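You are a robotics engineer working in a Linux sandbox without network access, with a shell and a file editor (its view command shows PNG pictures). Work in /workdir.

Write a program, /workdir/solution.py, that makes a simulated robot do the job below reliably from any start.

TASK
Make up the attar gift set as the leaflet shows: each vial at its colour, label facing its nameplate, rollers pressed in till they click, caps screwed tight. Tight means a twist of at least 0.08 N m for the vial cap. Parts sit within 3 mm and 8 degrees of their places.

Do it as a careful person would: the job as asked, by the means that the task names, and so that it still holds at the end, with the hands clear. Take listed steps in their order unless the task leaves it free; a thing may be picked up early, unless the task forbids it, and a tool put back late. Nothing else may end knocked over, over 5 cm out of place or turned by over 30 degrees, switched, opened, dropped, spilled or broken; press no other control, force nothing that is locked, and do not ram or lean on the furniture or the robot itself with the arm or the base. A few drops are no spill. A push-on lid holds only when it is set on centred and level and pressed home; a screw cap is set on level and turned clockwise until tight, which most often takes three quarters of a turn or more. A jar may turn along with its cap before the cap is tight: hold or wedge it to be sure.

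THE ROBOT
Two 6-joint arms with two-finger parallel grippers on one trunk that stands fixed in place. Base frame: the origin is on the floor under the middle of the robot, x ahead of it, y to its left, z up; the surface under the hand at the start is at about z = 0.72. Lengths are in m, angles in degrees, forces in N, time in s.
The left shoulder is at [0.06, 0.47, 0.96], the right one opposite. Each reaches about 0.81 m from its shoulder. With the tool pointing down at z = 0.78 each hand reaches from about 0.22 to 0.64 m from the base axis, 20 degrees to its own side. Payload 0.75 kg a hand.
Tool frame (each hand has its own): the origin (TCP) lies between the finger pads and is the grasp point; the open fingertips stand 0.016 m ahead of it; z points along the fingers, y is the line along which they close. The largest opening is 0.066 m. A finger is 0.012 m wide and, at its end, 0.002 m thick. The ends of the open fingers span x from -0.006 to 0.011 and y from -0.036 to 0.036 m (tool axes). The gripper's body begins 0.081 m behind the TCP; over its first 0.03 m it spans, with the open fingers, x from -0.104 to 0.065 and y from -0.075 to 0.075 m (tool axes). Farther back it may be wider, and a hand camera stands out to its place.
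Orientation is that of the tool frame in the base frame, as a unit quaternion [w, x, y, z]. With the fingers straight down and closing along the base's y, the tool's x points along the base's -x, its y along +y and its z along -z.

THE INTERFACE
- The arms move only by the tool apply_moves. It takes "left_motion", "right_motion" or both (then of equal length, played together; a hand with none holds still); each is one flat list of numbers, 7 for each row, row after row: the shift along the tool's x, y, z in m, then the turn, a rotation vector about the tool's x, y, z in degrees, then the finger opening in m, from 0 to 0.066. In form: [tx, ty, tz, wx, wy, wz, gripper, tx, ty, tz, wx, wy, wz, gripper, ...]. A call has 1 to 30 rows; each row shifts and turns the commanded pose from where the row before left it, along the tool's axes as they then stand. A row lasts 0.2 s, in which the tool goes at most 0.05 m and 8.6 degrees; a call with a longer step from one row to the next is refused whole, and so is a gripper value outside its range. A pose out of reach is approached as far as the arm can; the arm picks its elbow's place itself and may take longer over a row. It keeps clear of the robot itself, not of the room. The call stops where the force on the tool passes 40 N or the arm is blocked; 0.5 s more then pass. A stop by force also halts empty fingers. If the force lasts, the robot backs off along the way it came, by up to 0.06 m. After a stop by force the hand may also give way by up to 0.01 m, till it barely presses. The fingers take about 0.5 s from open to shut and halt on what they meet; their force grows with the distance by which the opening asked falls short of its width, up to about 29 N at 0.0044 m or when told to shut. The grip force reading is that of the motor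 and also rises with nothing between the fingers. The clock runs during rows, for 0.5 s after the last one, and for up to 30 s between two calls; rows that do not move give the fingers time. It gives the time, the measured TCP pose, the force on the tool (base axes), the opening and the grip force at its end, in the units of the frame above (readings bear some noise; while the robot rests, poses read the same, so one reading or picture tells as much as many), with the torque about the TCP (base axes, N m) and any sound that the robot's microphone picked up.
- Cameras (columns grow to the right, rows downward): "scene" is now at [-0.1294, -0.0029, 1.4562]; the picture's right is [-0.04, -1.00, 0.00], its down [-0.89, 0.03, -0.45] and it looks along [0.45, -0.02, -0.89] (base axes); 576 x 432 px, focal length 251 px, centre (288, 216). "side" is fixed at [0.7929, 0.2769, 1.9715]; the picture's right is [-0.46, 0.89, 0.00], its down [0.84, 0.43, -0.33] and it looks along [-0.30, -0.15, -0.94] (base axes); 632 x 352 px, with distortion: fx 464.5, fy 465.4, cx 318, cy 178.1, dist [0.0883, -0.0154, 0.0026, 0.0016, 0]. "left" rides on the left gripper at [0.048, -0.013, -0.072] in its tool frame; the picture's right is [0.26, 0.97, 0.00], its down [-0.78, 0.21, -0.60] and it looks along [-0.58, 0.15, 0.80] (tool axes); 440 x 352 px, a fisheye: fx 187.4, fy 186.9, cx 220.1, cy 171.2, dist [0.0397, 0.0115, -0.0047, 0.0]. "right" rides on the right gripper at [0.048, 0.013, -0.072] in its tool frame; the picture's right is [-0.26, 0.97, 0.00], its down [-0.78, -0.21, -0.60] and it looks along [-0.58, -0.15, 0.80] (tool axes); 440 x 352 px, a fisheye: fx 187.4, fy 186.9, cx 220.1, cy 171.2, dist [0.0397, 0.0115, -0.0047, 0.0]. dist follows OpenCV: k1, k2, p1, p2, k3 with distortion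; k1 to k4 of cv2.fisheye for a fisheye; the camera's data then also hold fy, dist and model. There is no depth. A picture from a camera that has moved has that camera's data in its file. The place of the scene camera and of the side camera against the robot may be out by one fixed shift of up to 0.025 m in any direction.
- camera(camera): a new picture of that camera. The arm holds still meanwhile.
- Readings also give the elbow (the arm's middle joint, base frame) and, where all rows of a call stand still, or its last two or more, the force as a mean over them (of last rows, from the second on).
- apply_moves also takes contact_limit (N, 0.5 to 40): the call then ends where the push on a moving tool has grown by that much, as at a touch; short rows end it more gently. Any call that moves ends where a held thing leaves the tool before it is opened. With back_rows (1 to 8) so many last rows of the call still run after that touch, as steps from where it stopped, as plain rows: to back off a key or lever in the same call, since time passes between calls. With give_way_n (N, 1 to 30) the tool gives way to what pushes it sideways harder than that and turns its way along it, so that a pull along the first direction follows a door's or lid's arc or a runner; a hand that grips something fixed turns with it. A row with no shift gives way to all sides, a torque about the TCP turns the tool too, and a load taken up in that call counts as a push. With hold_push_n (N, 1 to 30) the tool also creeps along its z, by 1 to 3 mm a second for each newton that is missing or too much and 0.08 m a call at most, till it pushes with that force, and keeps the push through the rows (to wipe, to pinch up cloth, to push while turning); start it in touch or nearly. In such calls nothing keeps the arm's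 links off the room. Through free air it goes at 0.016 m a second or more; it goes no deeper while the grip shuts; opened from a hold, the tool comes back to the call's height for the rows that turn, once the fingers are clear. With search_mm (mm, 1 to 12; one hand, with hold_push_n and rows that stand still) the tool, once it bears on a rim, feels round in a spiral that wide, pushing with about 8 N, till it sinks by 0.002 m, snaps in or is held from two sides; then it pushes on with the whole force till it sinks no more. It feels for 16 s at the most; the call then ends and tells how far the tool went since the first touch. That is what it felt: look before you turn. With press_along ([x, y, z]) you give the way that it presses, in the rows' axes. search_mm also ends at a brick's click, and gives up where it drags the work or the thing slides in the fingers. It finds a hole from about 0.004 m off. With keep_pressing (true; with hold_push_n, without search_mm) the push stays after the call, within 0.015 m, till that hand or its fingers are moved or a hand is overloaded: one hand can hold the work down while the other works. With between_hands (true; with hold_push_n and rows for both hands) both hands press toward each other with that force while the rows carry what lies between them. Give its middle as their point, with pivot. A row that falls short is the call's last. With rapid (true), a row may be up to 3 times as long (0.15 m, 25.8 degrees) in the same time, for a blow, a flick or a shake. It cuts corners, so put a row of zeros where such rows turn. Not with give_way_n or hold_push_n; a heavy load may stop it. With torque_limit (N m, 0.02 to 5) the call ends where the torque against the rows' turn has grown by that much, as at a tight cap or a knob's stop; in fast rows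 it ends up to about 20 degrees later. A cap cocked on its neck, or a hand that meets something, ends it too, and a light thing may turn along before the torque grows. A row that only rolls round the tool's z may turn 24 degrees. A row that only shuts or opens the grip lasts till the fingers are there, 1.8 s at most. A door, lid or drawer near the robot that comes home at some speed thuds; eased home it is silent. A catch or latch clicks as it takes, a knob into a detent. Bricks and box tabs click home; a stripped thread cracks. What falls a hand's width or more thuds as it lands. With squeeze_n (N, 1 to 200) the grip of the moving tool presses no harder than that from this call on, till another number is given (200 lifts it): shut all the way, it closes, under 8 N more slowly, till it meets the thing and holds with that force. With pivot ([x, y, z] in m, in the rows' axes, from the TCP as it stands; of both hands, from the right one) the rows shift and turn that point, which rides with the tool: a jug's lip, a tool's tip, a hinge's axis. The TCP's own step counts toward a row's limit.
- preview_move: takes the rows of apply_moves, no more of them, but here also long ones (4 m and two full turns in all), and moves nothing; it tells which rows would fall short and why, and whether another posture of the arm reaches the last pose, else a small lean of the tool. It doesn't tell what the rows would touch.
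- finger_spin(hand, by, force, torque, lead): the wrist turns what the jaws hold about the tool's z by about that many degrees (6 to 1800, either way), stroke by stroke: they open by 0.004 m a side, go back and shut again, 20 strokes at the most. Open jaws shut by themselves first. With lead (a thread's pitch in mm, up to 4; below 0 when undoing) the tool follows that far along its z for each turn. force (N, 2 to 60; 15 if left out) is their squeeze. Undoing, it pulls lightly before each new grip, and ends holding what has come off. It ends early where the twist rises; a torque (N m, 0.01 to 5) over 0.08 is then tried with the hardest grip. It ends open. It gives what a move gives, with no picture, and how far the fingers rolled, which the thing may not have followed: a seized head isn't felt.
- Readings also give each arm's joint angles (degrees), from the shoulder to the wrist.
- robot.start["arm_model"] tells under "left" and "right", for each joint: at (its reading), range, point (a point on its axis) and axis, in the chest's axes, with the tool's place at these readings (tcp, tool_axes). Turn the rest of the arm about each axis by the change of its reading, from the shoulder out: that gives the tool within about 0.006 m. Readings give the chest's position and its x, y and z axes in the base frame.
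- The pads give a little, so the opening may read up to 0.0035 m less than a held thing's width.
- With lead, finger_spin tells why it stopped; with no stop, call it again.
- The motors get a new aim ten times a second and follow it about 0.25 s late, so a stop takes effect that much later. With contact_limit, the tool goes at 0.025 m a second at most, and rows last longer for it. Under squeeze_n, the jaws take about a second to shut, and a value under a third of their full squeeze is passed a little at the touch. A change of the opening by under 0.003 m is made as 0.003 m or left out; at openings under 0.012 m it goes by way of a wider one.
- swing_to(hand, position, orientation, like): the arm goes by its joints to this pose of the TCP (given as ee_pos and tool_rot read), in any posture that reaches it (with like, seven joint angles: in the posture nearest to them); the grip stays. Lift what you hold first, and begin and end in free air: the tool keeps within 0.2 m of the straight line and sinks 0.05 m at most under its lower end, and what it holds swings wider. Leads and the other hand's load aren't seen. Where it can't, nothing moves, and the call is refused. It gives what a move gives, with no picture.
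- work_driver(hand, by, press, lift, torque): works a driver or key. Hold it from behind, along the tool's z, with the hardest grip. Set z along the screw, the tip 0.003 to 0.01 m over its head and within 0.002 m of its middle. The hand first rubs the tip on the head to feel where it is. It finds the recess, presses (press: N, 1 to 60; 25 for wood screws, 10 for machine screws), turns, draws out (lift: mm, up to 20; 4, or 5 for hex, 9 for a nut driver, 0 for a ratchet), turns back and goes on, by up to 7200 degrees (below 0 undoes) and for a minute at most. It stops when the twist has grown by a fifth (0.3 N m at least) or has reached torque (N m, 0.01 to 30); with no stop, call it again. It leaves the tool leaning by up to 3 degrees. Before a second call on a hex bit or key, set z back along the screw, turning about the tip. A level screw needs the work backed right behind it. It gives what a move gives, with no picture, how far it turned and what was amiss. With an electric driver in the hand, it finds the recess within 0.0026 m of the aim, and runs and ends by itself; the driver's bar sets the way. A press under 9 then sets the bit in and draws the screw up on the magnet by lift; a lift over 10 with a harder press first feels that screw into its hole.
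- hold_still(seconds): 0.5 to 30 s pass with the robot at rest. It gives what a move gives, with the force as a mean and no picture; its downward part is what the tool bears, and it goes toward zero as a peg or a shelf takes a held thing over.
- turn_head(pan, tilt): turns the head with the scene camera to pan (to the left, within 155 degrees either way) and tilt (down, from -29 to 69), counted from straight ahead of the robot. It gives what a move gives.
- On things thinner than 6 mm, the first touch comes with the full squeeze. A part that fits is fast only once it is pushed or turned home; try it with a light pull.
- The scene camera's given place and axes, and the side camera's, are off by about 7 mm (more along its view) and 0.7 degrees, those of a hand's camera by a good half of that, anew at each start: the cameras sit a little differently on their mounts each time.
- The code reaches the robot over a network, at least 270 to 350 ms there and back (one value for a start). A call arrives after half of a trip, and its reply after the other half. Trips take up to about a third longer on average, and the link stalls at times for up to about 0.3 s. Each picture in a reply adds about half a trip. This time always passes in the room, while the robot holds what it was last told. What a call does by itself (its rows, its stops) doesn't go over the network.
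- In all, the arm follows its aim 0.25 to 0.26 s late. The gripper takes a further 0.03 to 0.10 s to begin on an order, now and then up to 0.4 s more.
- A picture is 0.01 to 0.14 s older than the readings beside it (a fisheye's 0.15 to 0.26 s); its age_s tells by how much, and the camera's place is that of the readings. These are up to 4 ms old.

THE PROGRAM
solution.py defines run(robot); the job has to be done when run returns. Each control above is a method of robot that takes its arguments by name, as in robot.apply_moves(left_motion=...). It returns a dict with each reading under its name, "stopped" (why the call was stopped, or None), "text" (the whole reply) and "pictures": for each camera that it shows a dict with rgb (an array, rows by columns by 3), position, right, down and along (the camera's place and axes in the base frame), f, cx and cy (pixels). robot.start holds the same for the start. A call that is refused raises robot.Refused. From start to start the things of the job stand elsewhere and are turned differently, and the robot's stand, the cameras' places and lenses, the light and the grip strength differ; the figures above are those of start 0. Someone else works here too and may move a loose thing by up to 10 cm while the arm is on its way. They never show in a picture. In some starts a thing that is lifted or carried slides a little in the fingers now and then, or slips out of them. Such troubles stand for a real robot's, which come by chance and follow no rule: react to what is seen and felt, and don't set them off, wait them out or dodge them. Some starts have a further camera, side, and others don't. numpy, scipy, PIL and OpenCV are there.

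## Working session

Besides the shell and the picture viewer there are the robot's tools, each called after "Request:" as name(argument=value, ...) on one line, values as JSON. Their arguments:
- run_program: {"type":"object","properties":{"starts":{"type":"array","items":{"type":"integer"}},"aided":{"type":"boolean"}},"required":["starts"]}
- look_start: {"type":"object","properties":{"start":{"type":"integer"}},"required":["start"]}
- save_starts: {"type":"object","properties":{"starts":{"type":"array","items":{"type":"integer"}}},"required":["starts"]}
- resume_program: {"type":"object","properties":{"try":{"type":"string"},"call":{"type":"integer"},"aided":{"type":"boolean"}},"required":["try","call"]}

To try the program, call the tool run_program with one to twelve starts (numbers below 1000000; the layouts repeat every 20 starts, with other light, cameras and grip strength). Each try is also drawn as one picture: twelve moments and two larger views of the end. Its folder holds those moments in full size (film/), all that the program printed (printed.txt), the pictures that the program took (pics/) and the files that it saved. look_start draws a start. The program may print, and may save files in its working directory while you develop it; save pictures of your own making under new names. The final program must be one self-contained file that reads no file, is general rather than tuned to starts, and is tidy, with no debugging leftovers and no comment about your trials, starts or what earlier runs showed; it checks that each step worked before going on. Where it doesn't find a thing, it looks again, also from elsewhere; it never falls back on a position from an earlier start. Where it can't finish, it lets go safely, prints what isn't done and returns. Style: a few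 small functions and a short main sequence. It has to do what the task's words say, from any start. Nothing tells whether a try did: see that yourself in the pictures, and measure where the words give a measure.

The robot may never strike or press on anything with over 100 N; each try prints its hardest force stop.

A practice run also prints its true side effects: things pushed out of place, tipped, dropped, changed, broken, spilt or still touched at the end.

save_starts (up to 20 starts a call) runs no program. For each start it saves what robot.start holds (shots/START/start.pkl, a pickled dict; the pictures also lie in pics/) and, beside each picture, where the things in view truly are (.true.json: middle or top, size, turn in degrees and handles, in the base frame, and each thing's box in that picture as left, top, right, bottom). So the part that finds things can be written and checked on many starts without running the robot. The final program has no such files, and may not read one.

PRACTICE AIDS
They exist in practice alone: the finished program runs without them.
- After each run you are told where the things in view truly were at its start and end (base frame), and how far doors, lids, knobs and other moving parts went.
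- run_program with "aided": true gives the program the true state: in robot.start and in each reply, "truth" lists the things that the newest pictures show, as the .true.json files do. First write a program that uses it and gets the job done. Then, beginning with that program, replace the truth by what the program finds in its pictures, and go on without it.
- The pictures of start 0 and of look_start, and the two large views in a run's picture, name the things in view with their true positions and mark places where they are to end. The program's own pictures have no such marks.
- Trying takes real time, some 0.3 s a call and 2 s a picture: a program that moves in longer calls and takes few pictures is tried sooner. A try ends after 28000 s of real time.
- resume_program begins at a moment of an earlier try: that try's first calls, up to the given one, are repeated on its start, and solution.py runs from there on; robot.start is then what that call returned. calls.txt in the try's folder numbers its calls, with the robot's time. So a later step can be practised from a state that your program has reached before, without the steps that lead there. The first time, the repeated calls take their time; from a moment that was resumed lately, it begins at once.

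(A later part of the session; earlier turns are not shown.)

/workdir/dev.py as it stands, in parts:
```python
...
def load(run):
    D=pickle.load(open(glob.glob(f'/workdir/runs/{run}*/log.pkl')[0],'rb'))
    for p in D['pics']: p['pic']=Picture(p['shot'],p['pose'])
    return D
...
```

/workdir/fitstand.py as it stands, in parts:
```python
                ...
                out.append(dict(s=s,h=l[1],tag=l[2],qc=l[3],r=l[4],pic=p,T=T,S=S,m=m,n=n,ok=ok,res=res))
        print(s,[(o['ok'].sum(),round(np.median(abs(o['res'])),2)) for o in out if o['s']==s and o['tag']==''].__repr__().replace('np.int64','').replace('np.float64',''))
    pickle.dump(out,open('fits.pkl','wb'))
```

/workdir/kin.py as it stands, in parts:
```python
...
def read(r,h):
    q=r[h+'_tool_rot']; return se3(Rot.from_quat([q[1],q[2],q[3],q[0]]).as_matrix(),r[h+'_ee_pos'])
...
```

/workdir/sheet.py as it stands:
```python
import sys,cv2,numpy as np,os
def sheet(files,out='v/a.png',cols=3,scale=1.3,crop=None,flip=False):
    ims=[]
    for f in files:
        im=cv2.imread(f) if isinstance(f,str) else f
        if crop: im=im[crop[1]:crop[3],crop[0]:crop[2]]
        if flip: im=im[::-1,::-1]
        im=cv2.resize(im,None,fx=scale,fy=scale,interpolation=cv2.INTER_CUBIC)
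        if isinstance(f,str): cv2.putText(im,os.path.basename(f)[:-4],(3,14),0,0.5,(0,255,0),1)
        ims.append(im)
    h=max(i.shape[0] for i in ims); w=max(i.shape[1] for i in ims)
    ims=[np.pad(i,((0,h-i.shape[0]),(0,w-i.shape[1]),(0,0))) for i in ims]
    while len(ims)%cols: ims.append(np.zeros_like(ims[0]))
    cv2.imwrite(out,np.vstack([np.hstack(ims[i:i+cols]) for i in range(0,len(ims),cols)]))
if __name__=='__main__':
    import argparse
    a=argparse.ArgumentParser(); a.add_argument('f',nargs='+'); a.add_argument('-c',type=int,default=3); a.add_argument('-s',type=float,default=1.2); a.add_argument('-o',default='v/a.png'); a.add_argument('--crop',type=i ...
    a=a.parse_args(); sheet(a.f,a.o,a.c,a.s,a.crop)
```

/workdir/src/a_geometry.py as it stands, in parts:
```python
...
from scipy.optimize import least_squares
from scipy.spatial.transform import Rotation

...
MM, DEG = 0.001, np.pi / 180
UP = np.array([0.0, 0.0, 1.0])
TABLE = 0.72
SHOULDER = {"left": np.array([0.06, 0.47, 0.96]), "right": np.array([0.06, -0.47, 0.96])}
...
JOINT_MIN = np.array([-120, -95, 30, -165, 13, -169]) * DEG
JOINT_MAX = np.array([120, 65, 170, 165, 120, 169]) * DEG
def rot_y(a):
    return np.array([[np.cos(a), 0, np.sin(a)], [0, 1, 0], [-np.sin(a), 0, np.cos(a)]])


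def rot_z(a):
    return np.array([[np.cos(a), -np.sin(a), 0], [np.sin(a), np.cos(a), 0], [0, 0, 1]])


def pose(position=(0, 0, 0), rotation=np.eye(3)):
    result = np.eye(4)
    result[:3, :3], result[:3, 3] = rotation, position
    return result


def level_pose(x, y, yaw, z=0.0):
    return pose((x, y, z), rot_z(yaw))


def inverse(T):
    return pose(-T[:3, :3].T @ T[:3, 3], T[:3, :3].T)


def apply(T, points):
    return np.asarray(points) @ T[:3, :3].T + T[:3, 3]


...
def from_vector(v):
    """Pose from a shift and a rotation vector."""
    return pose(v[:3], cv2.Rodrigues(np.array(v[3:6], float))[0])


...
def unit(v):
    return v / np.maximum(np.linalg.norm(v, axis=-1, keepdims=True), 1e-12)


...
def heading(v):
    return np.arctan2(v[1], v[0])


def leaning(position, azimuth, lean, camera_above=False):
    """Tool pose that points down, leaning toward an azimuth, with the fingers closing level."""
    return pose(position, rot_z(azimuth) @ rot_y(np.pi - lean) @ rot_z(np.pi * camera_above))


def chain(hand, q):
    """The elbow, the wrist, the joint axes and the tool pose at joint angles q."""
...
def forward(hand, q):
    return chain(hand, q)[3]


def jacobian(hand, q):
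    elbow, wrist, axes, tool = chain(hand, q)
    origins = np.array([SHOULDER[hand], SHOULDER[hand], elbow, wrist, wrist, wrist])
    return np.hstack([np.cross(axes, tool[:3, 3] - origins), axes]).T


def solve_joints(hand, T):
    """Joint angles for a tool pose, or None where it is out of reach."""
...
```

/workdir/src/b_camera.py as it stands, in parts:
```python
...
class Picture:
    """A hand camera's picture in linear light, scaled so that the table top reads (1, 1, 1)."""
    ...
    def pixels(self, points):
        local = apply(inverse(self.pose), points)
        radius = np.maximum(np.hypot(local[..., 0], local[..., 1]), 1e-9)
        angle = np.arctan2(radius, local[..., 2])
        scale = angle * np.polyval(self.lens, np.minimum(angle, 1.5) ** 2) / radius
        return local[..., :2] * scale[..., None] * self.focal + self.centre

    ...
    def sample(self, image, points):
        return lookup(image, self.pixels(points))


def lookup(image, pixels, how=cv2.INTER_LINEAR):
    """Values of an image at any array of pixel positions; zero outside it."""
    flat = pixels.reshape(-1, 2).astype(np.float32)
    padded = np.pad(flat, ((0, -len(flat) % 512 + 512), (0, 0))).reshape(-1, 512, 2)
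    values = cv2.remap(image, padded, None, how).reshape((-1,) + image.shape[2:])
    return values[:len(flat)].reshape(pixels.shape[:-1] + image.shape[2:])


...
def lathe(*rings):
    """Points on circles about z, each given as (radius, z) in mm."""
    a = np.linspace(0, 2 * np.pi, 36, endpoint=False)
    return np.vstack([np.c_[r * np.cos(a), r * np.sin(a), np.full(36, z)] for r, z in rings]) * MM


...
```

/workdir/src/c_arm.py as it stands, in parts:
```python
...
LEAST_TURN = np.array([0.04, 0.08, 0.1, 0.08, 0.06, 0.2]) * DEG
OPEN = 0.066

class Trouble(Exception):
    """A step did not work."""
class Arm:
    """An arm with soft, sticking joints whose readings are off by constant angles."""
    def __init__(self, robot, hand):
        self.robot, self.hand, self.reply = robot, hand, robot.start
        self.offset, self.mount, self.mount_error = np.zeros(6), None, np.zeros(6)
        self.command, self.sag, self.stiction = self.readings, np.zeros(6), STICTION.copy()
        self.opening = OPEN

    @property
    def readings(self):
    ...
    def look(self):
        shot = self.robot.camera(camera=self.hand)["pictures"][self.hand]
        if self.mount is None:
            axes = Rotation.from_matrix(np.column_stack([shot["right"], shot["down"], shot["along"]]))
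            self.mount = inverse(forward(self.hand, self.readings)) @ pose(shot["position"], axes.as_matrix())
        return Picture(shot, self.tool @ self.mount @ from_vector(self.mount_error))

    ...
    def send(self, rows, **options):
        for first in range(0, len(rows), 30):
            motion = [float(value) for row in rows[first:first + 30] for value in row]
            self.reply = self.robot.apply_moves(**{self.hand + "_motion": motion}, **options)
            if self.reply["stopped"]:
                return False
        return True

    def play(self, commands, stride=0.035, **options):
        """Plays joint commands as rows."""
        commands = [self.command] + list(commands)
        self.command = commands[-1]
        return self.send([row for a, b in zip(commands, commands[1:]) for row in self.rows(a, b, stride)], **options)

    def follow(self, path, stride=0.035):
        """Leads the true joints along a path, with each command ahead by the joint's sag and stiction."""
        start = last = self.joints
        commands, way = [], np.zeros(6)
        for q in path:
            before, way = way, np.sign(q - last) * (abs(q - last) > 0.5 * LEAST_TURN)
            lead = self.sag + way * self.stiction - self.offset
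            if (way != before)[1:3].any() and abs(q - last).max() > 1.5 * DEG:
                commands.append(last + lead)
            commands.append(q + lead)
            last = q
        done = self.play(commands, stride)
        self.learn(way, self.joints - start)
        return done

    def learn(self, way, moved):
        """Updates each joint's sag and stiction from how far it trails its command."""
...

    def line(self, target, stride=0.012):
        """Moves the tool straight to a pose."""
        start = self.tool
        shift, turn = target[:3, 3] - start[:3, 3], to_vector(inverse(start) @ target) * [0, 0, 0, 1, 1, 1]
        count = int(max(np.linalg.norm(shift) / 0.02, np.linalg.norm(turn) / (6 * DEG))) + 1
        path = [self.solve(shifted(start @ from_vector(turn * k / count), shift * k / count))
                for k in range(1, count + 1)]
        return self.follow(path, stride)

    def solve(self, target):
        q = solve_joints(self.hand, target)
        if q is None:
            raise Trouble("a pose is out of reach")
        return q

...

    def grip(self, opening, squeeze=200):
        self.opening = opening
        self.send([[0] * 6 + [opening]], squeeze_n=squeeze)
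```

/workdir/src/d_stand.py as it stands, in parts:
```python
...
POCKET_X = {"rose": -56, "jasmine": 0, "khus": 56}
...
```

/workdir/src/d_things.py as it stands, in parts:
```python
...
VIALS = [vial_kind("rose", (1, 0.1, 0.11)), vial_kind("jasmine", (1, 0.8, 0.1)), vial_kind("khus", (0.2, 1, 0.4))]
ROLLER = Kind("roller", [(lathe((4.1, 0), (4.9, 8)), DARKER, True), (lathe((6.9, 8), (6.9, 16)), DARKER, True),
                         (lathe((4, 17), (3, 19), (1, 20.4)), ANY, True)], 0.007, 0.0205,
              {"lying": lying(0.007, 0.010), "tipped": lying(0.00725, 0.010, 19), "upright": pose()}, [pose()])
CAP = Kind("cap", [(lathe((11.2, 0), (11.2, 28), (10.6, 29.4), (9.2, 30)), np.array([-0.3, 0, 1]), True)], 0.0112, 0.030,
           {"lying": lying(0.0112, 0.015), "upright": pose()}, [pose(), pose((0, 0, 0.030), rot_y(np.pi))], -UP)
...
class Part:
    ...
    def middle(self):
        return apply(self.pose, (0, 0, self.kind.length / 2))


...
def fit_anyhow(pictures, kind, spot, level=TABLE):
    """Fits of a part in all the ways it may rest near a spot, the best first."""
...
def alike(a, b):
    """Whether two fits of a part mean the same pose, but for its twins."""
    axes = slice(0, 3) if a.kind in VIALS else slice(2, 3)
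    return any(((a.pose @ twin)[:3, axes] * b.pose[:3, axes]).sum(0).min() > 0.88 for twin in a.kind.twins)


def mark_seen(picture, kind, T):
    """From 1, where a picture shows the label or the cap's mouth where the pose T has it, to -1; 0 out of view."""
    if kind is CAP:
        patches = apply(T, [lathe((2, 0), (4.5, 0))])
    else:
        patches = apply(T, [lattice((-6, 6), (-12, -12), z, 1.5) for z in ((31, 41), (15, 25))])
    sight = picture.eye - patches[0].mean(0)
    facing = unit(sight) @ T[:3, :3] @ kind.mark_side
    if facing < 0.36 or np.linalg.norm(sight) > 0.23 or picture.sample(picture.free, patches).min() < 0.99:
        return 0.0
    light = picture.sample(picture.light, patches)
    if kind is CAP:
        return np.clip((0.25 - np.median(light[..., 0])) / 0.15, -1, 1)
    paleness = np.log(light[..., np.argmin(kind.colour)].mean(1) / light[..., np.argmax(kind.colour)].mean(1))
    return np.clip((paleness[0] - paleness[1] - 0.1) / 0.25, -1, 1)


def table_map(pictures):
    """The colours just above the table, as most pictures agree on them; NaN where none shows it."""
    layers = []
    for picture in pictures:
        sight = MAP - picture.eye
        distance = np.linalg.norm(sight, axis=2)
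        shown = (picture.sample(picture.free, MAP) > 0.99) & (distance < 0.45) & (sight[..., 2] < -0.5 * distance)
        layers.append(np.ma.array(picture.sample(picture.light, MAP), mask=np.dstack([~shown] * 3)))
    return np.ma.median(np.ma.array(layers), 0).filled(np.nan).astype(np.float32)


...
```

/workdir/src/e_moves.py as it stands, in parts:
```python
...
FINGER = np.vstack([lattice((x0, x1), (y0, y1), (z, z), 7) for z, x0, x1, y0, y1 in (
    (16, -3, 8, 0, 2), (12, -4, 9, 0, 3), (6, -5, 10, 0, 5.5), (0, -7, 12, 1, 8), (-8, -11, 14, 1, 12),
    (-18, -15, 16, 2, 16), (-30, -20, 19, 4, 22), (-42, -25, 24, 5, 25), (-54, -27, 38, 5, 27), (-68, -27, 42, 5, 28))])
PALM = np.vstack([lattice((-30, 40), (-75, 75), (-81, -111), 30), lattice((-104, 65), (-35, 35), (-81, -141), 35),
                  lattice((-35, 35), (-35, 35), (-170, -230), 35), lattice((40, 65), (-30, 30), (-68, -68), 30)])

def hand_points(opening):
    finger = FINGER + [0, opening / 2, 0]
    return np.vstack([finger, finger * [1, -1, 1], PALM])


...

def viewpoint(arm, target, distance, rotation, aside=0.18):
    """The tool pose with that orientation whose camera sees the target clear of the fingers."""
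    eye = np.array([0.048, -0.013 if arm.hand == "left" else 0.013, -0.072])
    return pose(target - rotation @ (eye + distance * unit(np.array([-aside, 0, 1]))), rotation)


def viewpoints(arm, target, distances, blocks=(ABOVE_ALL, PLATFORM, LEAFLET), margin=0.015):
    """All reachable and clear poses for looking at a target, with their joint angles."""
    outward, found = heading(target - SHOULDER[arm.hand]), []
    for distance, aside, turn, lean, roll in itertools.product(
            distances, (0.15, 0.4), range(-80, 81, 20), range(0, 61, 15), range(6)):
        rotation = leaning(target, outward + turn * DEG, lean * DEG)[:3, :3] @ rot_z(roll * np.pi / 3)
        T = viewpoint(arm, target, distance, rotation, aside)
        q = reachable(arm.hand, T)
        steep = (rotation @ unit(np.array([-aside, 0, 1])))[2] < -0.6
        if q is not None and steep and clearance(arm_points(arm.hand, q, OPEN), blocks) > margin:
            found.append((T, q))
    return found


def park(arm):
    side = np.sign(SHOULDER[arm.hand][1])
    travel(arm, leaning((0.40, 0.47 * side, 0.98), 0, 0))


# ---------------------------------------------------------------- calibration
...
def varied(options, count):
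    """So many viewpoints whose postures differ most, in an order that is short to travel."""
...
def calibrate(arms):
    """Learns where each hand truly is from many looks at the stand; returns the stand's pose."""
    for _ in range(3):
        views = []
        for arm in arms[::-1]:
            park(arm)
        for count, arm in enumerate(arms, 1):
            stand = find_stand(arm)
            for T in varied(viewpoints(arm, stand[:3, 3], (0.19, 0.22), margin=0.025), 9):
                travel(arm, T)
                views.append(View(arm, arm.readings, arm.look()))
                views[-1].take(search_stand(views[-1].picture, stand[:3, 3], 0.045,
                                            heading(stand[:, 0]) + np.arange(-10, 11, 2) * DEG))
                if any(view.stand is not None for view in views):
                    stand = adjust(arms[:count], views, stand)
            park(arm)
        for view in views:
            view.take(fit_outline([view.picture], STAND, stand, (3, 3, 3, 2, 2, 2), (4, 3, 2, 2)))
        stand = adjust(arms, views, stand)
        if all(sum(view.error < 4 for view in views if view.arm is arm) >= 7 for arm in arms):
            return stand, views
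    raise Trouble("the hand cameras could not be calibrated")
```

View /workdir/v/a.png

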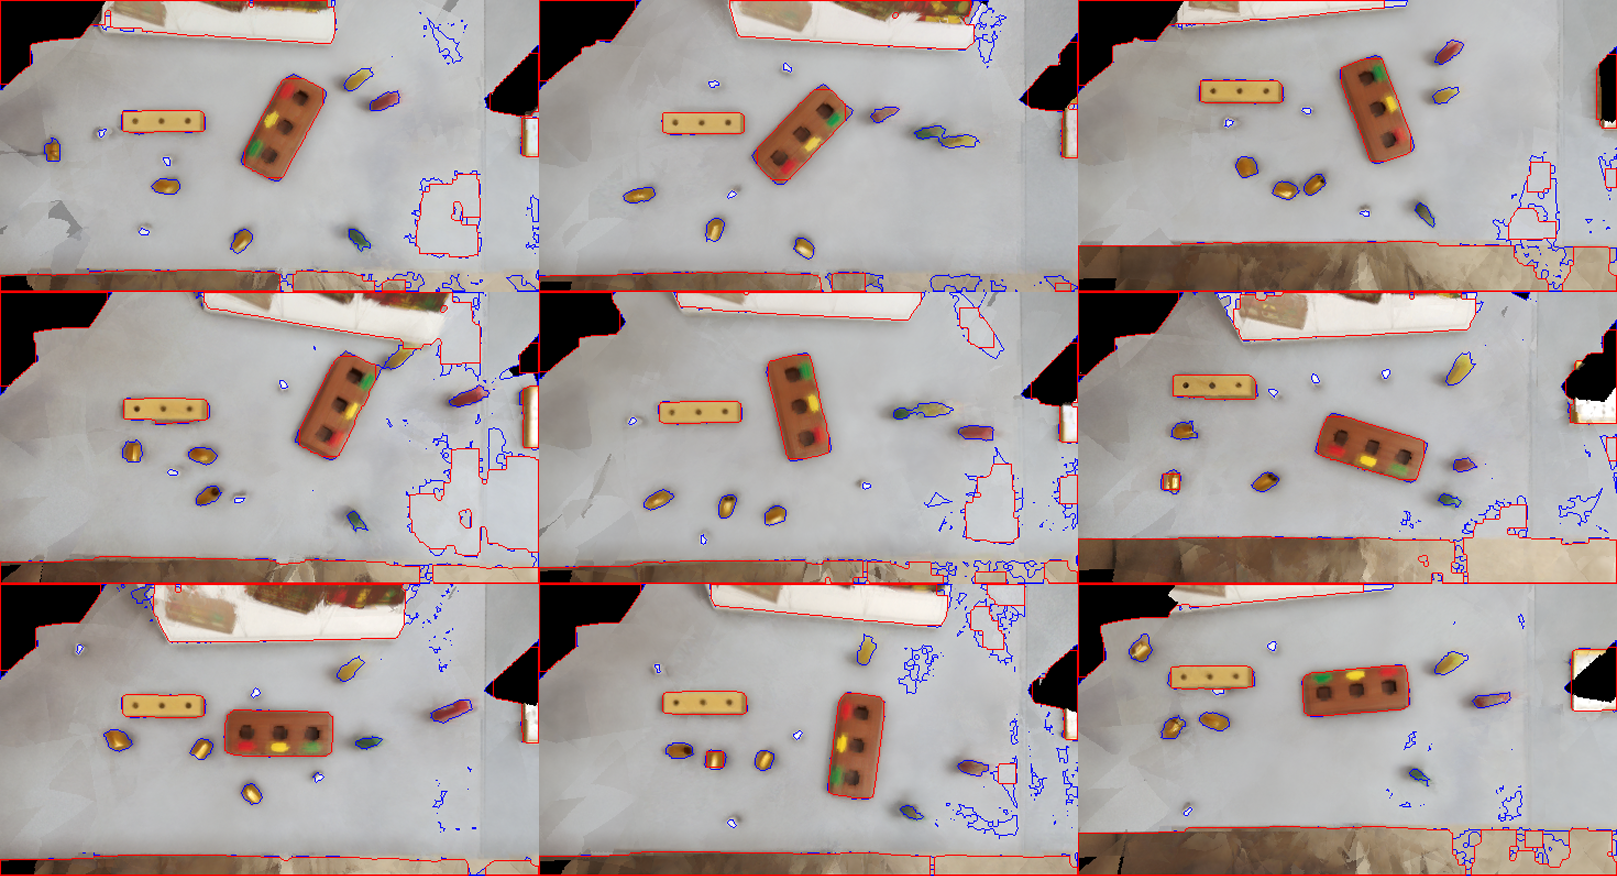

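```bash
cd /workdir && python - <<'E'
s=open('src/d_things.py').read()
i=s.index('def table_map')
open('src/d_things.py','w').write(s[:i].rstrip()+'\n')

m=open('src/e_moves.py').read()
i=m.index('def hand_points');j=m.index('def viewpoint(')
m=m[:i]+'''def finger_points(opening):
    finger = FINGER + [0, opening / 2, 0]
    return np.vstack([finger, finger * [1, -1, 1]])


def block(T, x, y, z, rounding=0):
    """An obstacle: a box whose ranges are given in mm in the frame T."""
    ranges = np.array([x, y, z]) * MM
    return inverse(T @ pose(ranges.mean(1))), (ranges[:, 1] - ranges[:, 0]) / 2 - rounding * MM, rounding * MM


def clearance(points, blocks):
    """The least distance from the points to the obstacles; below zero within one."""
    least = np.inf
    for into, half, rounding in blocks:
        beyond = abs(apply(into, points)) - half
        distance = np.linalg.norm(np.maximum(beyond, 0), axis=-1) + np.minimum(beyond.max(-1), 0) - rounding
        least = np.minimum(least, distance.min(-1))
    return least


def slab(height):
    return block(pose((0, 0, TABLE)), (-999, 1999), (-1999, 1999), (-999, height))


def leaflet_block(x, yaw=0.0, y=(-999, 999)):
    return block(level_pose(x, 0, yaw, TABLE) @ pose(rotation=rot_y(25 * DEG)), (0, 300), y, (-99, 310))


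PLATFORM = block(pose((0, 0, TABLE)), (-999, 190), (-999, 999), (-99, 115))
UNEXPLORED = (slab(95), PLATFORM, leaflet_block(0.62))


def reachable(hand, T):
    """Joint angles for a pose that lies well within the joints' ranges, or None."""
    q = solve_joints(hand, T)
    return q if q is not None and (q > JOINT_MIN).all() and (q < JOINT_MAX).all() else None


def body_points(hand, q):
    elbow, wrist, _, tool = chain(hand, q)
    return np.vstack([apply(tool, PALM), np.linspace(wrist, elbow, 8) - 0.035 * UP])


def arm_points(arm, q):
    carried = np.vstack([finger_points(max(arm.opening, arm.gap)), arm.load])
    return np.vstack([body_points(arm.hand, q), apply(forward(arm.hand, q), carried)])


def travel(arm, target, blocks=UNEXPLORED):
    """Goes by the joints to a pose in free air, rising on the way as far as needed."""
    start, goal = arm.joints, arm.solve(target)

    def room(a, b):
        count = int(abs(b - a).max() / (5 * DEG)) + 3
        return clearance(np.vstack([arm_points(arm, q) for q in np.linspace(a, b, count)]), blocks)

    needed = min(room(start, start), room(goal, goal), 0.02) - 0.003
    for rise in np.array([0, 2.5, 5, 8, 12, 17, 23, 32]) * DEG:
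        path = [start, start - [0, rise, 0, 0, 0, 0], goal - [0, rise, 0, 0, 0, 0], goal]
        if room(path[1], path[2]) > needed:
            break
    if not arm.follow(path[1:] if rise else [goal]):
        raise Trouble("the arm was stopped on its way")


'''+m[j:]
i=m.index('def viewpoints(');j=m.index('def park(')
m=m[:i]+'''def viewpoints(arm, target, distances):
    """All reachable poses for looking at a target from above, with their joint angles."""
    outward, found = heading(target - SHOULDER[arm.hand]), []
    for distance, aside, turn, lean, roll in itertools.product(
            distances, (0.15, 0.4), range(-160, 181, 20), range(0, 61, 15), range(6)):
        rotation = leaning(target, outward + turn * DEG, lean * DEG)[:3, :3] @ rot_z(roll * np.pi / 3)
        if (rotation @ unit(np.array([-aside, 0, 1])))[2] < -0.6 and (lean or 0 <= turn < 60):
            T = viewpoint(arm, target, distance, rotation, aside)
            found.append((T, reachable(arm.hand, T)))
    return [(T, q) for T, q in found if q is not None]


def look_at(arm, target, distances, blocks, dislike):
    """A picture of a target from the clear viewpoint whose line of sight is disliked least."""
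    def cost(option):
        T, q = option
        return dislike(unit(apply(T, arm.mount[:3, 3]) - target)) + 0.15 * np.linalg.norm((q - now) * [1, 1, 1, 1, 1, 0.4])

    now = arm.joints
    for T, q in sorted(viewpoints(arm, target, distances), key=cost):
        if clearance(arm_points(arm, q), blocks) > 0.015:
            travel(arm, T, blocks)
            return arm.look()
    raise Trouble("there is no place to look from")


'''+m[j:]
m=m.replace('''def park(arm):
    side = np.sign(SHOULDER[arm.hand][1])
    travel(arm, leaning((0.40, 0.47 * side, 0.98), 0, 0))
''','''def park(arm):
    place = leaning(SHOULDER[arm.hand] + [0.34, 0, 0.02], 0, 0)
    if np.linalg.norm(arm.tool[:3, 3] - place[:3, 3]) > 0.03:
        travel(arm, place)
''')
m=m.replace('''            for T in varied(viewpoints(arm, stand[:3, 3], (0.19, 0.22), margin=0.025), 9):''','''            options = [(T, q) for T, q in viewpoints(arm, stand[:3, 3], (0.19, 0.22))
                       if clearance(arm_points(arm, q), UNEXPLORED) > 0.025]
            for T in varied(options, 9):''')
open('src/e_moves.py','w').write(m)

a=open('src/c_arm.py').read()
a=a.replace('''        self.opening = OPEN

''','''        self.opening, self.load = OPEN, np.zeros((0, 3))

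''',1)
a=a.replace('''    def follow(self, path, stride=0.035):''','''    def follow(self, path, stride=0.035, touching=False):''')
a=a.replace('''        self.learn(way, self.joints - start)
''','''        if done and not touching:
            self.learn(way, self.joints - start)
''')
a=a.replace('''            if self.reply["stopped"]:
                return False''','''            if self.reply["stopped"]:
                self.command = self.readings
                return False''')
a=a.replace('''    def line(self, target, stride=0.012):''','''    def line(self, target, stride=0.012, touching=False):''').replace("return self.follow(path, stride)\n","return self.follow(path, stride, touching)\n")
a=a.replace('''    def grip(self''','''    def push(self, force):
        """Adds a downward force by leading each joint as far as its share of the load deflects it."""
        lead = jacobian(self.hand, self.joints)[2] * -force / STIFFNESS
        return self.play([self.command + lead] * 2, 0.005)

    def grip(self''')
a=a.replace("OPEN = 0.066","STIFFNESS = np.array([70, 260, 225, 30, 90, 10])\nOPEN = 0.066")
open('src/c_arm.py','w').write(a)
E
cat > src/f_bench.py <<'E'
# ---------------------------------------------------------------- what is where on the table
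CELL = 0.002
MAP = np.moveaxis(np.mgrid[0.19:0.72:CELL, -0.46:0.52:CELL, TABLE + 0.01:1:1][..., 0], 0, -1)
RING = lathe((8, 0), (8, 10))[::6]
VIAL_FOOT, NECK_TOP = -0.016, 0.044


def table_map(pictures):
    """The colours just above the table, as most pictures agree on them; black where none shows it."""
    layers = []
    for picture in pictures:
        sight = MAP - picture.eye
        distance = np.linalg.norm(sight, axis=2)
        shown = (picture.sample(picture.free, MAP) > 0.99) & (distance < 0.45) & (sight[..., 2] < -0.5 * distance)
        layers.append(np.ma.array(picture.sample(picture.light, MAP), mask=np.dstack([~shown] * 3)))
    return np.ma.median(np.ma.array(layers), 0).filled(0).astype(np.float32)


def broad(mask, size):
    """The areas of a mask that are at least so many cells across, small holes aside."""
    closed = cv2.morphologyEx(mask.astype(np.uint8), cv2.MORPH_CLOSE, np.ones((3, 3)))
    return cv2.morphologyEx(closed, cv2.MORPH_OPEN, np.ones((size, size)))


def find_leaflet(colours):
    """The leaflet as an obstacle, from the line of its white foot."""
    white = broad(colours[..., 0] > 1.45, 7) * (MAP[..., 0] > 0.58)
    _, label, stats, _ = cv2.connectedComponentsWithStats(white)
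    if len(stats) < 2 or stats[1:, cv2.CC_STAT_WIDTH].max() < 60:
        return leaflet_block(0.66)
    white = label == 1 + stats[1:, cv2.CC_STAT_WIDTH].argmax()
    columns = np.flatnonzero(white.any(0))
    x, y = MAP[white.argmax(0)[columns], columns, :2].T
    slope, foot = theilslopes(x, y, method="joint")[:2]
    return leaflet_block(foot - 0.005, -np.arctan(slope), (y[0] / MM - 40, y[-1] / MM + 40))


def find_clutter(tinted):
    """Broad flat things, such as the rack, as obstacles."""
    blocks = []
    for contour in cv2.findContours(broad(tinted, 15), cv2.RETR_EXTERNAL, cv2.CHAIN_APPROX_SIMPLE)[0]:
        centre, size, angle = cv2.minAreaRect(contour[:, 0, ::-1].astype(np.float32))
        half = np.array(size) * CELL / MM / 2
        if half.max() > 35:
            T = level_pose(*(MAP[0, 0, :2] + np.array(centre) * CELL), angle * DEG, TABLE)
            blocks.append(block(T, (-half[0], half[0]), (-half[1], half[1]), (0, 15)))
    return blocks


def likeness(colours, kind):
    """How much each cell of the map looks like the middle of such a part, from 0 to 1."""
    red, green, blue = np.moveaxis(colours + 0.005, -1, 0)
    if kind is ROLLER:
        around = cv2.morphologyEx(blue, cv2.MORPH_OPEN, np.ones((13, 13)))
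        return cv2.GaussianBlur(np.clip(blue - np.maximum(around, 0.75), 0, 0.6) / 0.6, (0, 0), 1.5)
    like = {"cap": (blue < 0.17 * red) & (green > 0.25 * red) & (red > 0.35), "khus": green > 1.2 * red,
            "rose": (green < 0.42 * red) & (blue > 0.65 * green) & (red > 0.2),
            "jasmine": (blue < 0.45 * green) & (green > 0.45 * red) & (red > 0.3)}[kind.name].astype(np.float32)
    return 1.3 * (cv2.GaussianBlur(like, (0, 0), 3) - cv2.blur(like, (31, 31)))


def best_pictures(pictures, spot, count):
    """The nearest pictures that show a spot from above."""
    shown = [p for p in pictures if p.sample(p.free, spot + RING).min() > 0.99 and unit(spot - p.eye)[2] < -0.5]
    return sorted(shown, key=lambda p: np.linalg.norm(p.eye - spot))[:count]


def find_parts(pictures, colours, where):
    """The parts that the map suggests and the pictures bear out, the surest first."""
    parts, kept = [], []
    for kind in VIALS + [CAP, ROLLER]:
        like = likeness(colours, kind) * where
        peaks = (like > 0.22) & (like >= cv2.dilate(like, np.ones((9, 9))))
        for spot in MAP[peaks][np.argsort(-like[peaks])][:8]:
            near = best_pictures(pictures, spot, 4)
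            if near:
                parts.append(fit_anyhow(near, kind, fit_anyhow(near[:2], kind, spot)[0].middle)[0])
    for part in sorted(parts, key=lambda part: (part.kind is ROLLER) - part.score):
        apart = all(np.linalg.norm((part.middle - other.middle)[:2]) > 0.016 for other in kept)
        if apart and part.score > (0.65 if part.kind is CAP else 0.4):
            kept.append(part)
    return kept


def part_block(part):
    r, length = part.kind.radius / MM + 1, part.kind.length / MM
    return block(part.pose, (-r, r), (-r, r), (-1, length + 1), 0 if part.kind in VIALS else 4)


class Bench:
    """The arms, and where the stand, the loose parts and the obstacles were last seen."""

    def __init__(self, robot):
        self.arms = [Arm(robot, "left"), Arm(robot, "right")]
        self.stand, self.parts, self.room, self.front = None, [], list(UNEXPLORED), 0.2
        self.built = {vial: [] for vial in VIALS}

    def use(self, arm):
        """Gets the other arm out of the way."""
        for other in self.arms:
            if other is not arm:
                park(other)
        return arm

    def nearest(self, point):
        return min(self.arms, key=lambda arm: np.linalg.norm(point - SHOULDER[arm.hand]))

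    def pocket(self, vial, height=0.0):
        return self.stand @ pose((POCKET_X[vial.name] * MM, 0, height))

    def blocks(self, *without):
        """The obstacles on the table, without the given parts or vials in the stand."""
        blocks = self.room + [part_block(part) for part in self.parts if part not in without]
        for vial, built in self.built.items():
            if built and vial not in without:
                blocks += [block(self.pocket(vial), (-13, 13), (-13, 13), (0, 32)),
                           block(self.pocket(vial), (-12, 12), (-12, 12), (20, (45, 61, 66)[len(built) - 1]), 6)]
        return blocks + ([] if self in without else [block(self.stand, (-88, 88), (-36, 36), (-24, 0))])

    def survey(self, pictures=()):
        """Looks the whole table over with both hand cameras."""
        pictures = list(pictures)
        for arm in self.arms:
            self.use(arm)
            for x, y in ((0.32, 0.36), (0.55, 0.36), (0.55, 0.2), (0.55, 0.04), (0.32, 0.04), (0.32, 0.2)):
                target = np.array([x, y if arm.hand == "left" else -0.85 * y, TABLE])
                pictures.append(look_at(arm, target, (0.25,), UNEXPLORED, lambda sight: -3 * sight[2]))
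        self.read_table(pictures)

    def read_table(self, pictures):
        colours = table_map(pictures)
        tinted = colours.min(2) < 0.68 * colours.max(2)
        plain = broad(~tinted & (colours.min(2) > 0.55), 9)[:, (MAP[0, :, 1] > -0.1) & (MAP[0, :, 1] < 0.3)]
        self.front = np.median(MAP[plain.argmax(0), 0, 0])
        leaflet, in_stand = find_leaflet(colours), abs(apply(inverse(self.stand), MAP))
        table = (MAP[..., 0] > self.front) & (clearance(MAP[..., None, :], [leaflet]) > 0.004)
        table &= (in_stand[..., 0] > 0.094) | (in_stand[..., 1] > 0.042)
        self.parts = find_parts(pictures, colours, table)
        table &= clearance(MAP[..., None, :], [part_block(part) for part in self.parts]) > 0.004
        self.room = [PLATFORM, leaflet] + find_clutter(tinted & table & (in_stand[..., 1] + in_stand[..., 0] > 0))

    def inspect(self, part):
        """Looks at a part from close by until its pose is sure; returns the pictures."""
        arm, pictures = self.use(self.nearest(part.middle)), []
        arm.opening, wanted = OPEN, UP
        for _ in range(7):
            def dislike(sight):
                again = max([sight @ unit(p.eye - part.middle) for p in pictures], default=0)
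                return 8 * max(again - 0.85, 0) - 2 * min(sight @ wanted, 0.65 + 0.3 * wanted[2])

            pictures.append(look_at(arm, part.middle, (0.135, 0.165, 0.2), self.blocks() + [slab(0)], dislike))
            if len(pictures) < 2:
                continue
            best, *others = fit_anyhow(pictures, part.kind, part.middle)
            if best.score < (0.35 if len(pictures) < 4 else 0.5):
                break
            part.pose, part.score = best.pose, best.score
            marks = [sum(mark_seen(p, part.kind, best.pose @ twin) for p in pictures) for twin in part.kind.twins]
            order = np.argsort(marks)[::-1]
            part.pose, wanted = best.pose @ part.kind.twins[order[0]], UP
            if len(order) > 1 and marks[order[0]] - marks[order[1]] < 0.8:
                sides = [(best.pose @ part.kind.twins[k])[:3, :3] @ part.kind.mark_side for k in order[:2]]
                wanted = min(sides, key=lambda side: max(side @ unit(p.eye - part.middle) for p in pictures) - side[2])
            elif best.score > max([0.45] + [other.score + 0.12 for other in others if not alike(best, other)]):
                return pictures
        self.parts.remove(part)
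        raise Trouble(f"the {part.kind.name} is not where it was seen")
E
sed -i 's/^from scipy.spatial.transform import Rotation/&\nfrom scipy.stats import theilslopes/' src/a_geometry.py
sed -i 's/ \& (in_stand\[..., 1\] + in_stand\[..., 0\] > 0))/)/' src/f_bench.py
python - <<'E'
s=open('/workdir/src/d_things.py').read()
s=s.replace('''0 out of view."""
    if kind is CAP:''','''0 out of view."""
    if kind is ROLLER:
        return 0.0
    if kind is CAP:''')
open('/workdir/src/d_things.py','w').write(s)
E
cat > t15.py <<'E'
exec(open('dev.py').read())
import time
class Rb: start=pickle.load(open('shots/0/start.pkl','rb'))
for s in map(int,sys.argv[1:]):
    parts,fix,stand=pickle.load(open(f'runs/009_start{s}/parts.pkl','rb'));D=pickle.load(open(f'runs/009_start{s}/log.pkl','rb'));S=[]
    for p in D['pics']:
        if p['tag'] in('','survey'):
            o,m,e=D['cal'][p['hand']];S.append(Picture(p['shot'],forward(p['hand'],p['readings']+o)@m@from_vector(e)))
    B=Bench(Rb);B.stand=stand;t0=time.time();B.read_table(S);F=B.parts;out=[]
    pickle.dump((B.stand,[(p.kind.name,p.pose,p.score) for p in B.parts],B.room,B.front),open(f'v/bench{s}.pkl','wb'))
    for t,c in parts:
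        m=[f for f in F if f.kind.name in t['name'] and np.linalg.norm(f.middle-c)<.012]
        out.append('%s%.2f'%(m[0].kind.name[:3],m[0].score) if m else 'MISS %s %s'%(t['name'],c.round(2)));F=[f for f in F if f not in m]
    print(s,'%.1f'%(time.time()-t0),' '.join(sorted(out)),'| extra',[(f.kind.name,round(f.score,2),f.middle.round(2)) for f in F],'front %.3f'%B.front,[(inverse(b[0])[:2,3].round(2),(b[1][:2]*2e3).round()) for b in B.room[1:]])
E
(python t15.py 0 1 2 3 5 6 > v/r.txt & python t15.py 7 9 12 15 16 19 > v/c.txt; wait; cat v/r.txt v/c.txt | sed 's/np.float64//g;s/array//g')
```

```text
0 23.0 MISS jasmine attar vial [ 0.57 -0.12  0.75] MISS vial cap [0.38 0.21 0.73] cap0.79 cap0.95 khu0.79 rol0.52 rol0.64 rol0.71 ros0.65 | extra [('jasmine', (0.44), ([0.38, 0.22, 0.73])), ('jasmine', (0.41), ([0.5 , 0.16, 0.73])), ('roller', (0.67), ([0.67, 0.23, 0.73])), ('roller', (0.63), ([ 0.5 , -0.45,  0.73])), ('roller', (0.46), ([0.67, 0.25, 0.73])), ('roller', (0.41), ([ 0.46, -0.46,  0.73]))] front 0.230 [(([0.83, 0.03]), ([300., 356.])), (([0.7 , 0.27]), ([80., 30.])), (([0.5 , 0.24]), ([116.,  40.]))]
1 22.8 MISS jasmine attar vial [ 0.46 -0.23  0.75] cap0.79 cap0.94 cap0.95 khu0.73 rol0.60 rol0.65 rol0.76 ros0.59 | extra [('jasmine', (0.45), ([0.5 , 0.16, 0.73])), ('roller', (0.62), ([0.66, 0.06, 0.73]))] front 0.228 [(([ 0.82, -0.13]), ([300., 382.])), (([0.7 , 0.11]), ([78., 36.])), (([0.49, 0.24]), ([116.,  40.]))]
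2 18.8 cap0.82 cap0.83 cap0.96 jas0.60 khu0.83 rol0.56 rol0.69 rol0.80 ros0.83 | extra [('jasmine', (0.51), ([0.56, 0.16, 0.73])), ('jasmine', (0.44), ([0.55, 0.28, 0.73])), ('roller', (0.55), ([ 0.5 , -0.44,  0.73])), ('roller', (0.5), ([0.68, 0.34, 0.73]))] front 0.282 [(([0.87, 0.09]), ([300., 382.])), (([0.55, 0.22]), ([84., 42.]))]
3 16.1 cap0.80 cap0.85 cap0.85 jas0.73 khu0.73 rol0.56 rol0.56 rol0.61 ros0.77 | extra [('jasmine', (0.42), ([0.5 , 0.16, 0.73])), ('roller', (0.72), ([ 0.47, -0.45,  0.73])), ('roller', (0.51), ([ 0.46, -0.46,  0.73]))] front 0.226 [(([ 0.85, -0.05]), ([300., 506.])), (([0.49, 0.24]), ([116.,  44.]))]
5 18.8 MISS jasmine attar vial [ 0.57 -0.15  0.75] cap0.87 cap0.91 cap0.95 khu0.74 rol0.58 rol0.71 rol0.74 ros0.78 | extra [('jasmine', (0.42), ([0.54, 0.22, 0.73])), ('roller', (0.59), ([0.7 , 0.29, 0.73])), ('roller', (0.58), ([ 0.57, -0.41,  0.73])), ('roller', (0.56), ([ 0.5 , -0.39,  0.73])), ('roller', (0.5), ([ 0.5 , -0.42,  0.73]))] front 0.280 [(([0.88, 0.11]), ([300., 378.])), (([0.55, 0.29]), ([114.,  42.]))]
6 22.8 MISS jasmine attar vial [ 0.59 -0.2   0.75] cap0.87 cap0.88 cap0.91 khu0.82 rol0.57 rol0.71 rol0.76 ros0.69 | extra [('rose', (0.42), ([ 0.55, -0.06,  0.73])), ('jasmine', (0.41), ([0.51, 0.28, 0.73])), ('roller', (0.62), ([0.69, 0.07, 0.73])), ('roller', (0.56), ([ 0.52, -0.46,  0.73])), ('roller', (0.52), ([ 0.46, -0.46,  0.73])), ('roller', (0.48), ([ 0.48, -0.45,  0.73])), ('roller', (0.47), ([ 0.5 , -0.45,  0.73]))] front 0.238 [(([ 0.83, -0.16]), ([300., 390.])), (([0.5, 0.2]), ([126.,  48.]))]
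7 21.7 cap0.87 cap0.94 cap0.95 jas0.64 khu0.86 rol0.66 rol0.68 rol0.75 ros0.75 | extra [('jasmine', (0.41), ([0.5 , 0.29, 0.73])), ('jasmine', (0.41), ([0.5 , 0.17, 0.73])), ('roller', (0.77), ([ 0.5 , -0.44,  0.73])), ('roller', (0.54), ([ 0.47, -0.45,  0.73])), ('roller', (0.42), ([0.67, 0.24, 0.73]))] front 0.224 [(([ 0.82, -0.  ]), ([300., 366.])), (([0.7 , 0.24]), ([82., 34.])), (([0.49, 0.23]), ([86., 44.]))]
9 23.2 MISS roller plug [ 0.28 -0.05  0.73] MISS roller plug [0.41 0.22 0.73] cap0.76 cap0.90 cap0.96 jas0.75 khu0.70 rol0.75 ros0.64 | extra [('jasmine', (0.47), ([0.44, 0.16, 0.73])), ('jasmine', (0.43), ([0.45, 0.28, 0.73])), ('roller', (0.63), ([ 0.46, -0.46,  0.73])), ('roller', (0.62), ([0.72, 0.23, 0.73])), ('roller', (0.61), ([ 0.45, -0.45,  0.73])), ('roller', (0.56), ([ 0.41, -0.46,  0.73])), ('roller', (0.48), ([0.66, 0.13, 0.73])), ('roller', (0.47), ([ 0.43, -0.45,  0.73])), ('roller', (0.42), ([0.7 , 0.23, 0.73]))] front 0.202 [(([ 0.81, -0.08]), ([300., 394.])), (([0.7 , 0.18]), ([78., 36.])), (([0.45, 0.22]), ([84., 42.]))]
12 19.6 cap0.85 cap0.87 cap0.93 jas0.42 khu0.66 rol0.51 rol0.59 rol0.61 ros0.72 | extra [('jasmine', (0.48), ([0.51, 0.17, 0.73])), ('jasmine', (0.41), ([0.5 , 0.29, 0.73])), ('roller', (0.69), ([ 0.51, -0.44,  0.73])), ('roller', (0.48), ([ 0.5 , -0.46,  0.73])), ('roller', (0.42), ([ 0.46, -0.45,  0.73])), ('roller', (0.4), ([0.7 , 0.18, 0.73]))] front 0.234 [(([ 0.86, -0.03]), ([300., 394.])), (([0.5 , 0.23]), ([86., 42.]))]
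15 15.1 MISS jasmine attar vial [ 0.56 -0.17  0.75] MISS khus attar vial [ 0.34 -0.15  0.75] MISS roller plug [0.54 0.16 0.73] cap0.76 cap0.89 cap0.89 rol0.75 rol0.80 ros0.71 | extra [('jasmine', (0.43), ([0.55, 0.34, 0.73])), ('roller', (0.78), ([ 0.51, -0.47,  0.73])), ('roller', (0.64), ([ 0.5 , -0.43,  0.73])), ('roller', (0.59), ([ 0.5 , -0.45,  0.73])), ('roller', (0.57), ([ 0.53, -0.46,  0.73])), ('roller', (0.55), ([ 0.5 , -0.41,  0.73]))] front 0.274 [(([ 0.82, -0.04]), ([300., 392.])), (([0.55, 0.26]), ([124.,  44.]))]
16 19.4 MISS roller plug [0.61 0.38 0.73] cap0.87 cap0.90 cap0.94 jas0.71 khu0.71 rol0.62 rol0.64 ros0.79 | extra [('roller', (0.8), ([ 0.49, -0.45,  0.73])), ('roller', (0.59), ([ 0.47, -0.45,  0.73])), ('roller', (0.55), ([ 0.46, -0.46,  0.73])), ('roller', (0.42), ([0.64, 0.23, 0.73]))] front 0.230 [(([ 0.79, -0.03]), ([300., 450.])), (([0.69, 0.28]), ([76., 52.])), (([0.5 , 0.22]), ([150.,  42.]))]
19 21.1 MISS jasmine attar vial [ 0.59 -0.07  0.75] cap0.90 cap0.93 cap0.93 khu0.73 rol0.62 rol0.66 rol0.68 ros0.78 | extra [('jasmine', (0.52), ([ 0.45, -0.46,  0.73])), ('roller', (0.42), ([0.72, 0.18, 0.73])), ('roller', (0.41), ([0.72, 0.21, 0.73]))] front 0.236 [(([ 0.83, -0.09]), ([300., 388.])), (([0.5 , 0.22]), ([152.,  42.]))]
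```

```bash
cd /workdir && python - <<'E'
s=open('src/f_bench.py').read()
i=s.index('def table_map');j=s.index('def broad')
s=s[:i]+'''def table_map(pictures, height):
    """The colours so high above the table, as most pictures agree on them; black where none shows it."""
    layers, points = [], MAP + (height - 0.01) * UP
    for picture in pictures:
        sight, at = points - picture.eye, picture.pixels(points)
        distance = np.linalg.norm(sight, axis=2)
        shown = (lookup(picture.free, at) > 0.99) & (distance < 0.45) & (sight[..., 2] < -0.53 * distance)
        layers.append(np.ma.array(lookup(picture.light, at), mask=np.dstack([~shown] * 3)))
    return np.ma.median(np.ma.array(layers), 0).filled(0).astype(np.float32)


'''+s[j:]
s=s.replace('''    return leaflet_block(foot - 0.005, -np.arctan(slope), (y[0] / MM - 40, y[-1] / MM + 40))''','''    return leaflet_block(foot - 0.005, -np.arctan(slope), (y[-1] / MM - 460, y[0] / MM + 460))''')
s=s.replace('''def find_clutter(tinted):''','''def find_front(colours):
    """The x of the table's front edge."""
    rows = np.median(colours[:70, (MAP[0, :, 1] > -0.05) & (MAP[0, :, 1] < 0.35)], 1)
    return MAP[1 + np.argmax(np.diff(cv2.blur(rows[:, 2] / (rows[:, 0] + 0.1), (1, 3))[:, 0])), 0, 0]


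def find_clutter(odd):''').replace("broad(tinted, 15)","broad(odd, 15)")
i=s.index('def find_parts');j=s.index('def part_block')
s=s[:i]+'''def find_parts(pictures, colours, where):
    """The parts that the map suggests and the pictures bear out, the surest first."""
    parts, kept, higher = [], [], table_map(pictures, 0.033)
    for kind in VIALS + [CAP, ROLLER]:
        like = (likeness(colours, kind) + likeness(higher if kind in VIALS else colours, kind)) / 2 * where
        peaks = (like > 0.2) & (like >= cv2.dilate(like, np.ones((9, 9))))
        for spot in MAP[peaks][np.argsort(-like[peaks])][:8]:
            near = best_pictures(pictures, spot, 3)
            parts += fit_anyhow(near, kind, spot)[:1] if near else []
    for part in sorted(parts, key=lambda part: (part.kind is ROLLER) - part.score):
        apart = all(np.linalg.norm((part.middle - other.middle)[:2]) > 0.016 for other in kept)
        if apart and part.score > (0.65 if part.kind is CAP else 0.38):
            kept.append(part)
    return kept


'''+s[j:]
i=s.index('    def survey');j=s.index('    def inspect')
s=s[:i]+'''    def survey(self):
        """Looks the whole table over with both hand cameras."""
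        pictures = []
        for arm in self.arms:
            self.use(arm)
            for x, y in ((0.32, 0.36), (0.55, 0.36), (0.55, 0.2), (0.55, 0.04), (0.32, 0.04), (0.32, 0.2)):
                target = np.array([x, y if arm.hand == "left" else -0.85 * y, TABLE])
                pictures.append(look_at(arm, target, (0.25,), UNEXPLORED, lambda sight: -3 * sight[2]))
        self.read_table(pictures)

    def read_table(self, pictures):
        def beside(blocks, margin):
            return clearance(MAP[..., None, :], blocks) > margin

        colours = table_map(pictures, 0.01)
        self.front, self.room, self.parts = find_front(colours), [PLATFORM, find_leaflet(colours)], []
        table = (MAP[..., 0] > self.front) & beside(self.blocks(), 0.005)
        self.room += find_clutter(table & ((colours.min(2) < 0.6 * colours.max(2)) | (colours.min(2) > 1.5)))
        self.parts = find_parts(pictures, colours, table & beside(self.room, 0.001) & (MAP[..., 1] > -0.41))

'''+s[j:]
open('src/f_bench.py','w').write(s)
E
sed -i "s/if p\['tag'\] in('','survey'):/if p['tag']=='survey':/" t15.py
(python t15.py 0 1 2 3 5 6 > v/r.txt & python t15.py 7 9 12 15 16 19 > v/c.txt; wait; cat v/r.txt v/c.txt | sed 's/np.float64//g;s/array//g;s/[()]//g')
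```

```text
0 7.9 cap0.80 cap0.84 cap0.97 jas0.53 khu0.65 rol0.56 rol0.60 rol0.67 ros0.81 | extra ['roller', 0.57, [0.67, 0.2 , 0.73]] front 0.226 [[0.83, 0.03], [300., 654.], [0.5 , 0.23], [140.,  42.]]
1 8.6 cap0.88 cap0.89 cap0.92 jas0.69 khu0.78 rol0.52 rol0.57 rol0.59 ros0.67 | extra ['roller', 0.71, [ 0.64, -0.25,  0.73], 'roller', 0.45, [ 0.64, -0.22,  0.73], 'roller', 0.41, [ 0.5 , -0.14,  0.73]] front 0.222 [[ 0.82, -0.11], [300., 678.], [0.5 , 0.22], [144.,  42.]]
2 7.6 MISS jasmine attar vial [ 0.54 -0.14  0.75] cap0.79 cap0.83 cap0.91 khu0.72 rol0.54 rol0.64 rol0.64 ros0.85 | extra ['jasmine', 0.75, [ 0.55, -0.15,  0.73], 'roller', 0.57, [0.7 , 0.02, 0.73], 'roller', 0.57, [0.69, 0.23, 0.73], 'roller', 0.4, [0.69, 0.26, 0.73]] front 0.274 [[0.87, 0.14], [300., 762.], [0.55, 0.22], [144.,  40.]]
3 8.4 cap0.82 cap0.86 cap0.90 jas0.50 khu0.70 rol0.55 rol0.56 rol0.57 ros0.61 | extra [] front 0.222 [[ 0.85, -0.11], [300., 630.], [0.49, 0.22], [140.,  44.]]
5 7.3 MISS jasmine attar vial [ 0.57 -0.15  0.75] cap0.81 cap0.85 cap0.91 khu0.80 rol0.60 rol0.66 rol0.78 ros0.83 | extra ['jasmine', 0.61, [ 0.57, -0.16,  0.73], 'jasmine', 0.42, [ 0.59, -0.41,  0.73], 'jasmine', 0.38, [ 0.58, -0.38,  0.75], 'roller', 0.61, [0.69, 0.26, 0.73], 'roller', 0.58, [ 0.57, -0.4 ,  0.73], 'roller', 0.56, [ 0.5 , -0.39,  0.73], 'roller', 0.47, [ 0.49, -0.41,  0.73], 'roller', 0.42, [0.68, 0.28, 0.73]] front 0.272 [[0.87, 0.16], [300., 748.], [0.55, 0.28], [142.,  40.]]
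6 7.5 cap0.90 cap0.92 cap0.94 jas0.49 khu0.90 rol0.60 rol0.68 rol0.70 ros0.73 | extra ['roller', 0.75, [ 0.64, -0.25,  0.73]] front 0.234 [[ 0.83, -0.13], [300., 664.], [0.5 , 0.22], [142.,  44.], [ 0.48, -0.45], [26., 78.]]
7 7.7 cap0.89 cap0.90 cap0.94 jas0.73 khu0.79 rol0.59 rol0.68 rol0.85 ros0.75 | extra ['roller', 0.67, [0.66, 0.2 , 0.73], 'roller', 0.46, [0.66, 0.17, 0.73], 'roller', 0.44, [0.67, 0.23, 0.73]] front 0.220 [[ 0.82, -0.  ], [300., 640.], [0.49, 0.23], [142.,  44.]]
9 6.7 cap0.81 cap0.88 cap0.89 jas0.64 khu0.84 rol0.61 rol0.66 rol0.75 ros0.86 | extra ['roller', 0.56, [ 0.26, -0.05,  0.73], 'roller', 0.47, [0.32, 0.37, 0.73], 'roller', 0.39, [0.31, 0.39, 0.73]] front 0.208 [[ 0.81, -0.08], [300., 638.], [0.45, 0.22], [142.,  38.], [ 0.43, -0.45], [28., 96.]]
12 8.3 cap0.85 cap0.86 cap0.90 jas0.43 khu0.70 rol0.56 rol0.58 rol0.60 ros0.75 | extra ['roller', 0.46, [0.69, 0.18, 0.73], 'roller', 0.45, [0.69, 0.14, 0.73], 'roller', 0.45, [0.7 , 0.26, 0.73], 'roller', 0.43, [0.7 , 0.21, 0.73]] front 0.230 [[ 0.86, -0.04], [300., 636.], [0.5 , 0.23], [142.,  42.]]
15 9.8 cap0.73 cap0.87 cap0.90 jas0.71 khu0.78 rol0.59 rol0.70 rol0.77 ros0.81 | extra ['jasmine', 0.56, [ 0.56, -0.14,  0.73], 'jasmine', 0.45, [ 0.49, -0.39,  0.75], 'roller', 0.5, [ 0.5 , -0.41,  0.73], 'roller', 0.46, [0.64, 0.1 , 0.73], 'roller', 0.44, [0.64, 0.18, 0.73]] front 0.272 [[ 0.83, -0.05], [300., 634.], [0.55, 0.28], [140.,  38.]]
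16 8.0 cap0.88 cap0.91 cap0.92 jas0.64 khu0.77 rol0.56 rol0.59 rol0.70 ros0.80 | extra [] front 0.224 [[ 0.8 , -0.06], [300., 626.], [0.5 , 0.23], [142.,  44.]]
19 9.0 cap0.91 cap0.94 cap0.94 jas0.71 khu0.73 rol0.54 rol0.57 rol0.61 ros0.82 | extra ['roller', 0.41, [ 0.62, -0.11,  0.73], 'roller', 0.39, [ 0.62, -0.09,  0.73]] front 0.230 [[ 0.83, -0.09], [300., 630.], [0.5 , 0.22], [144.,  46.]]
```

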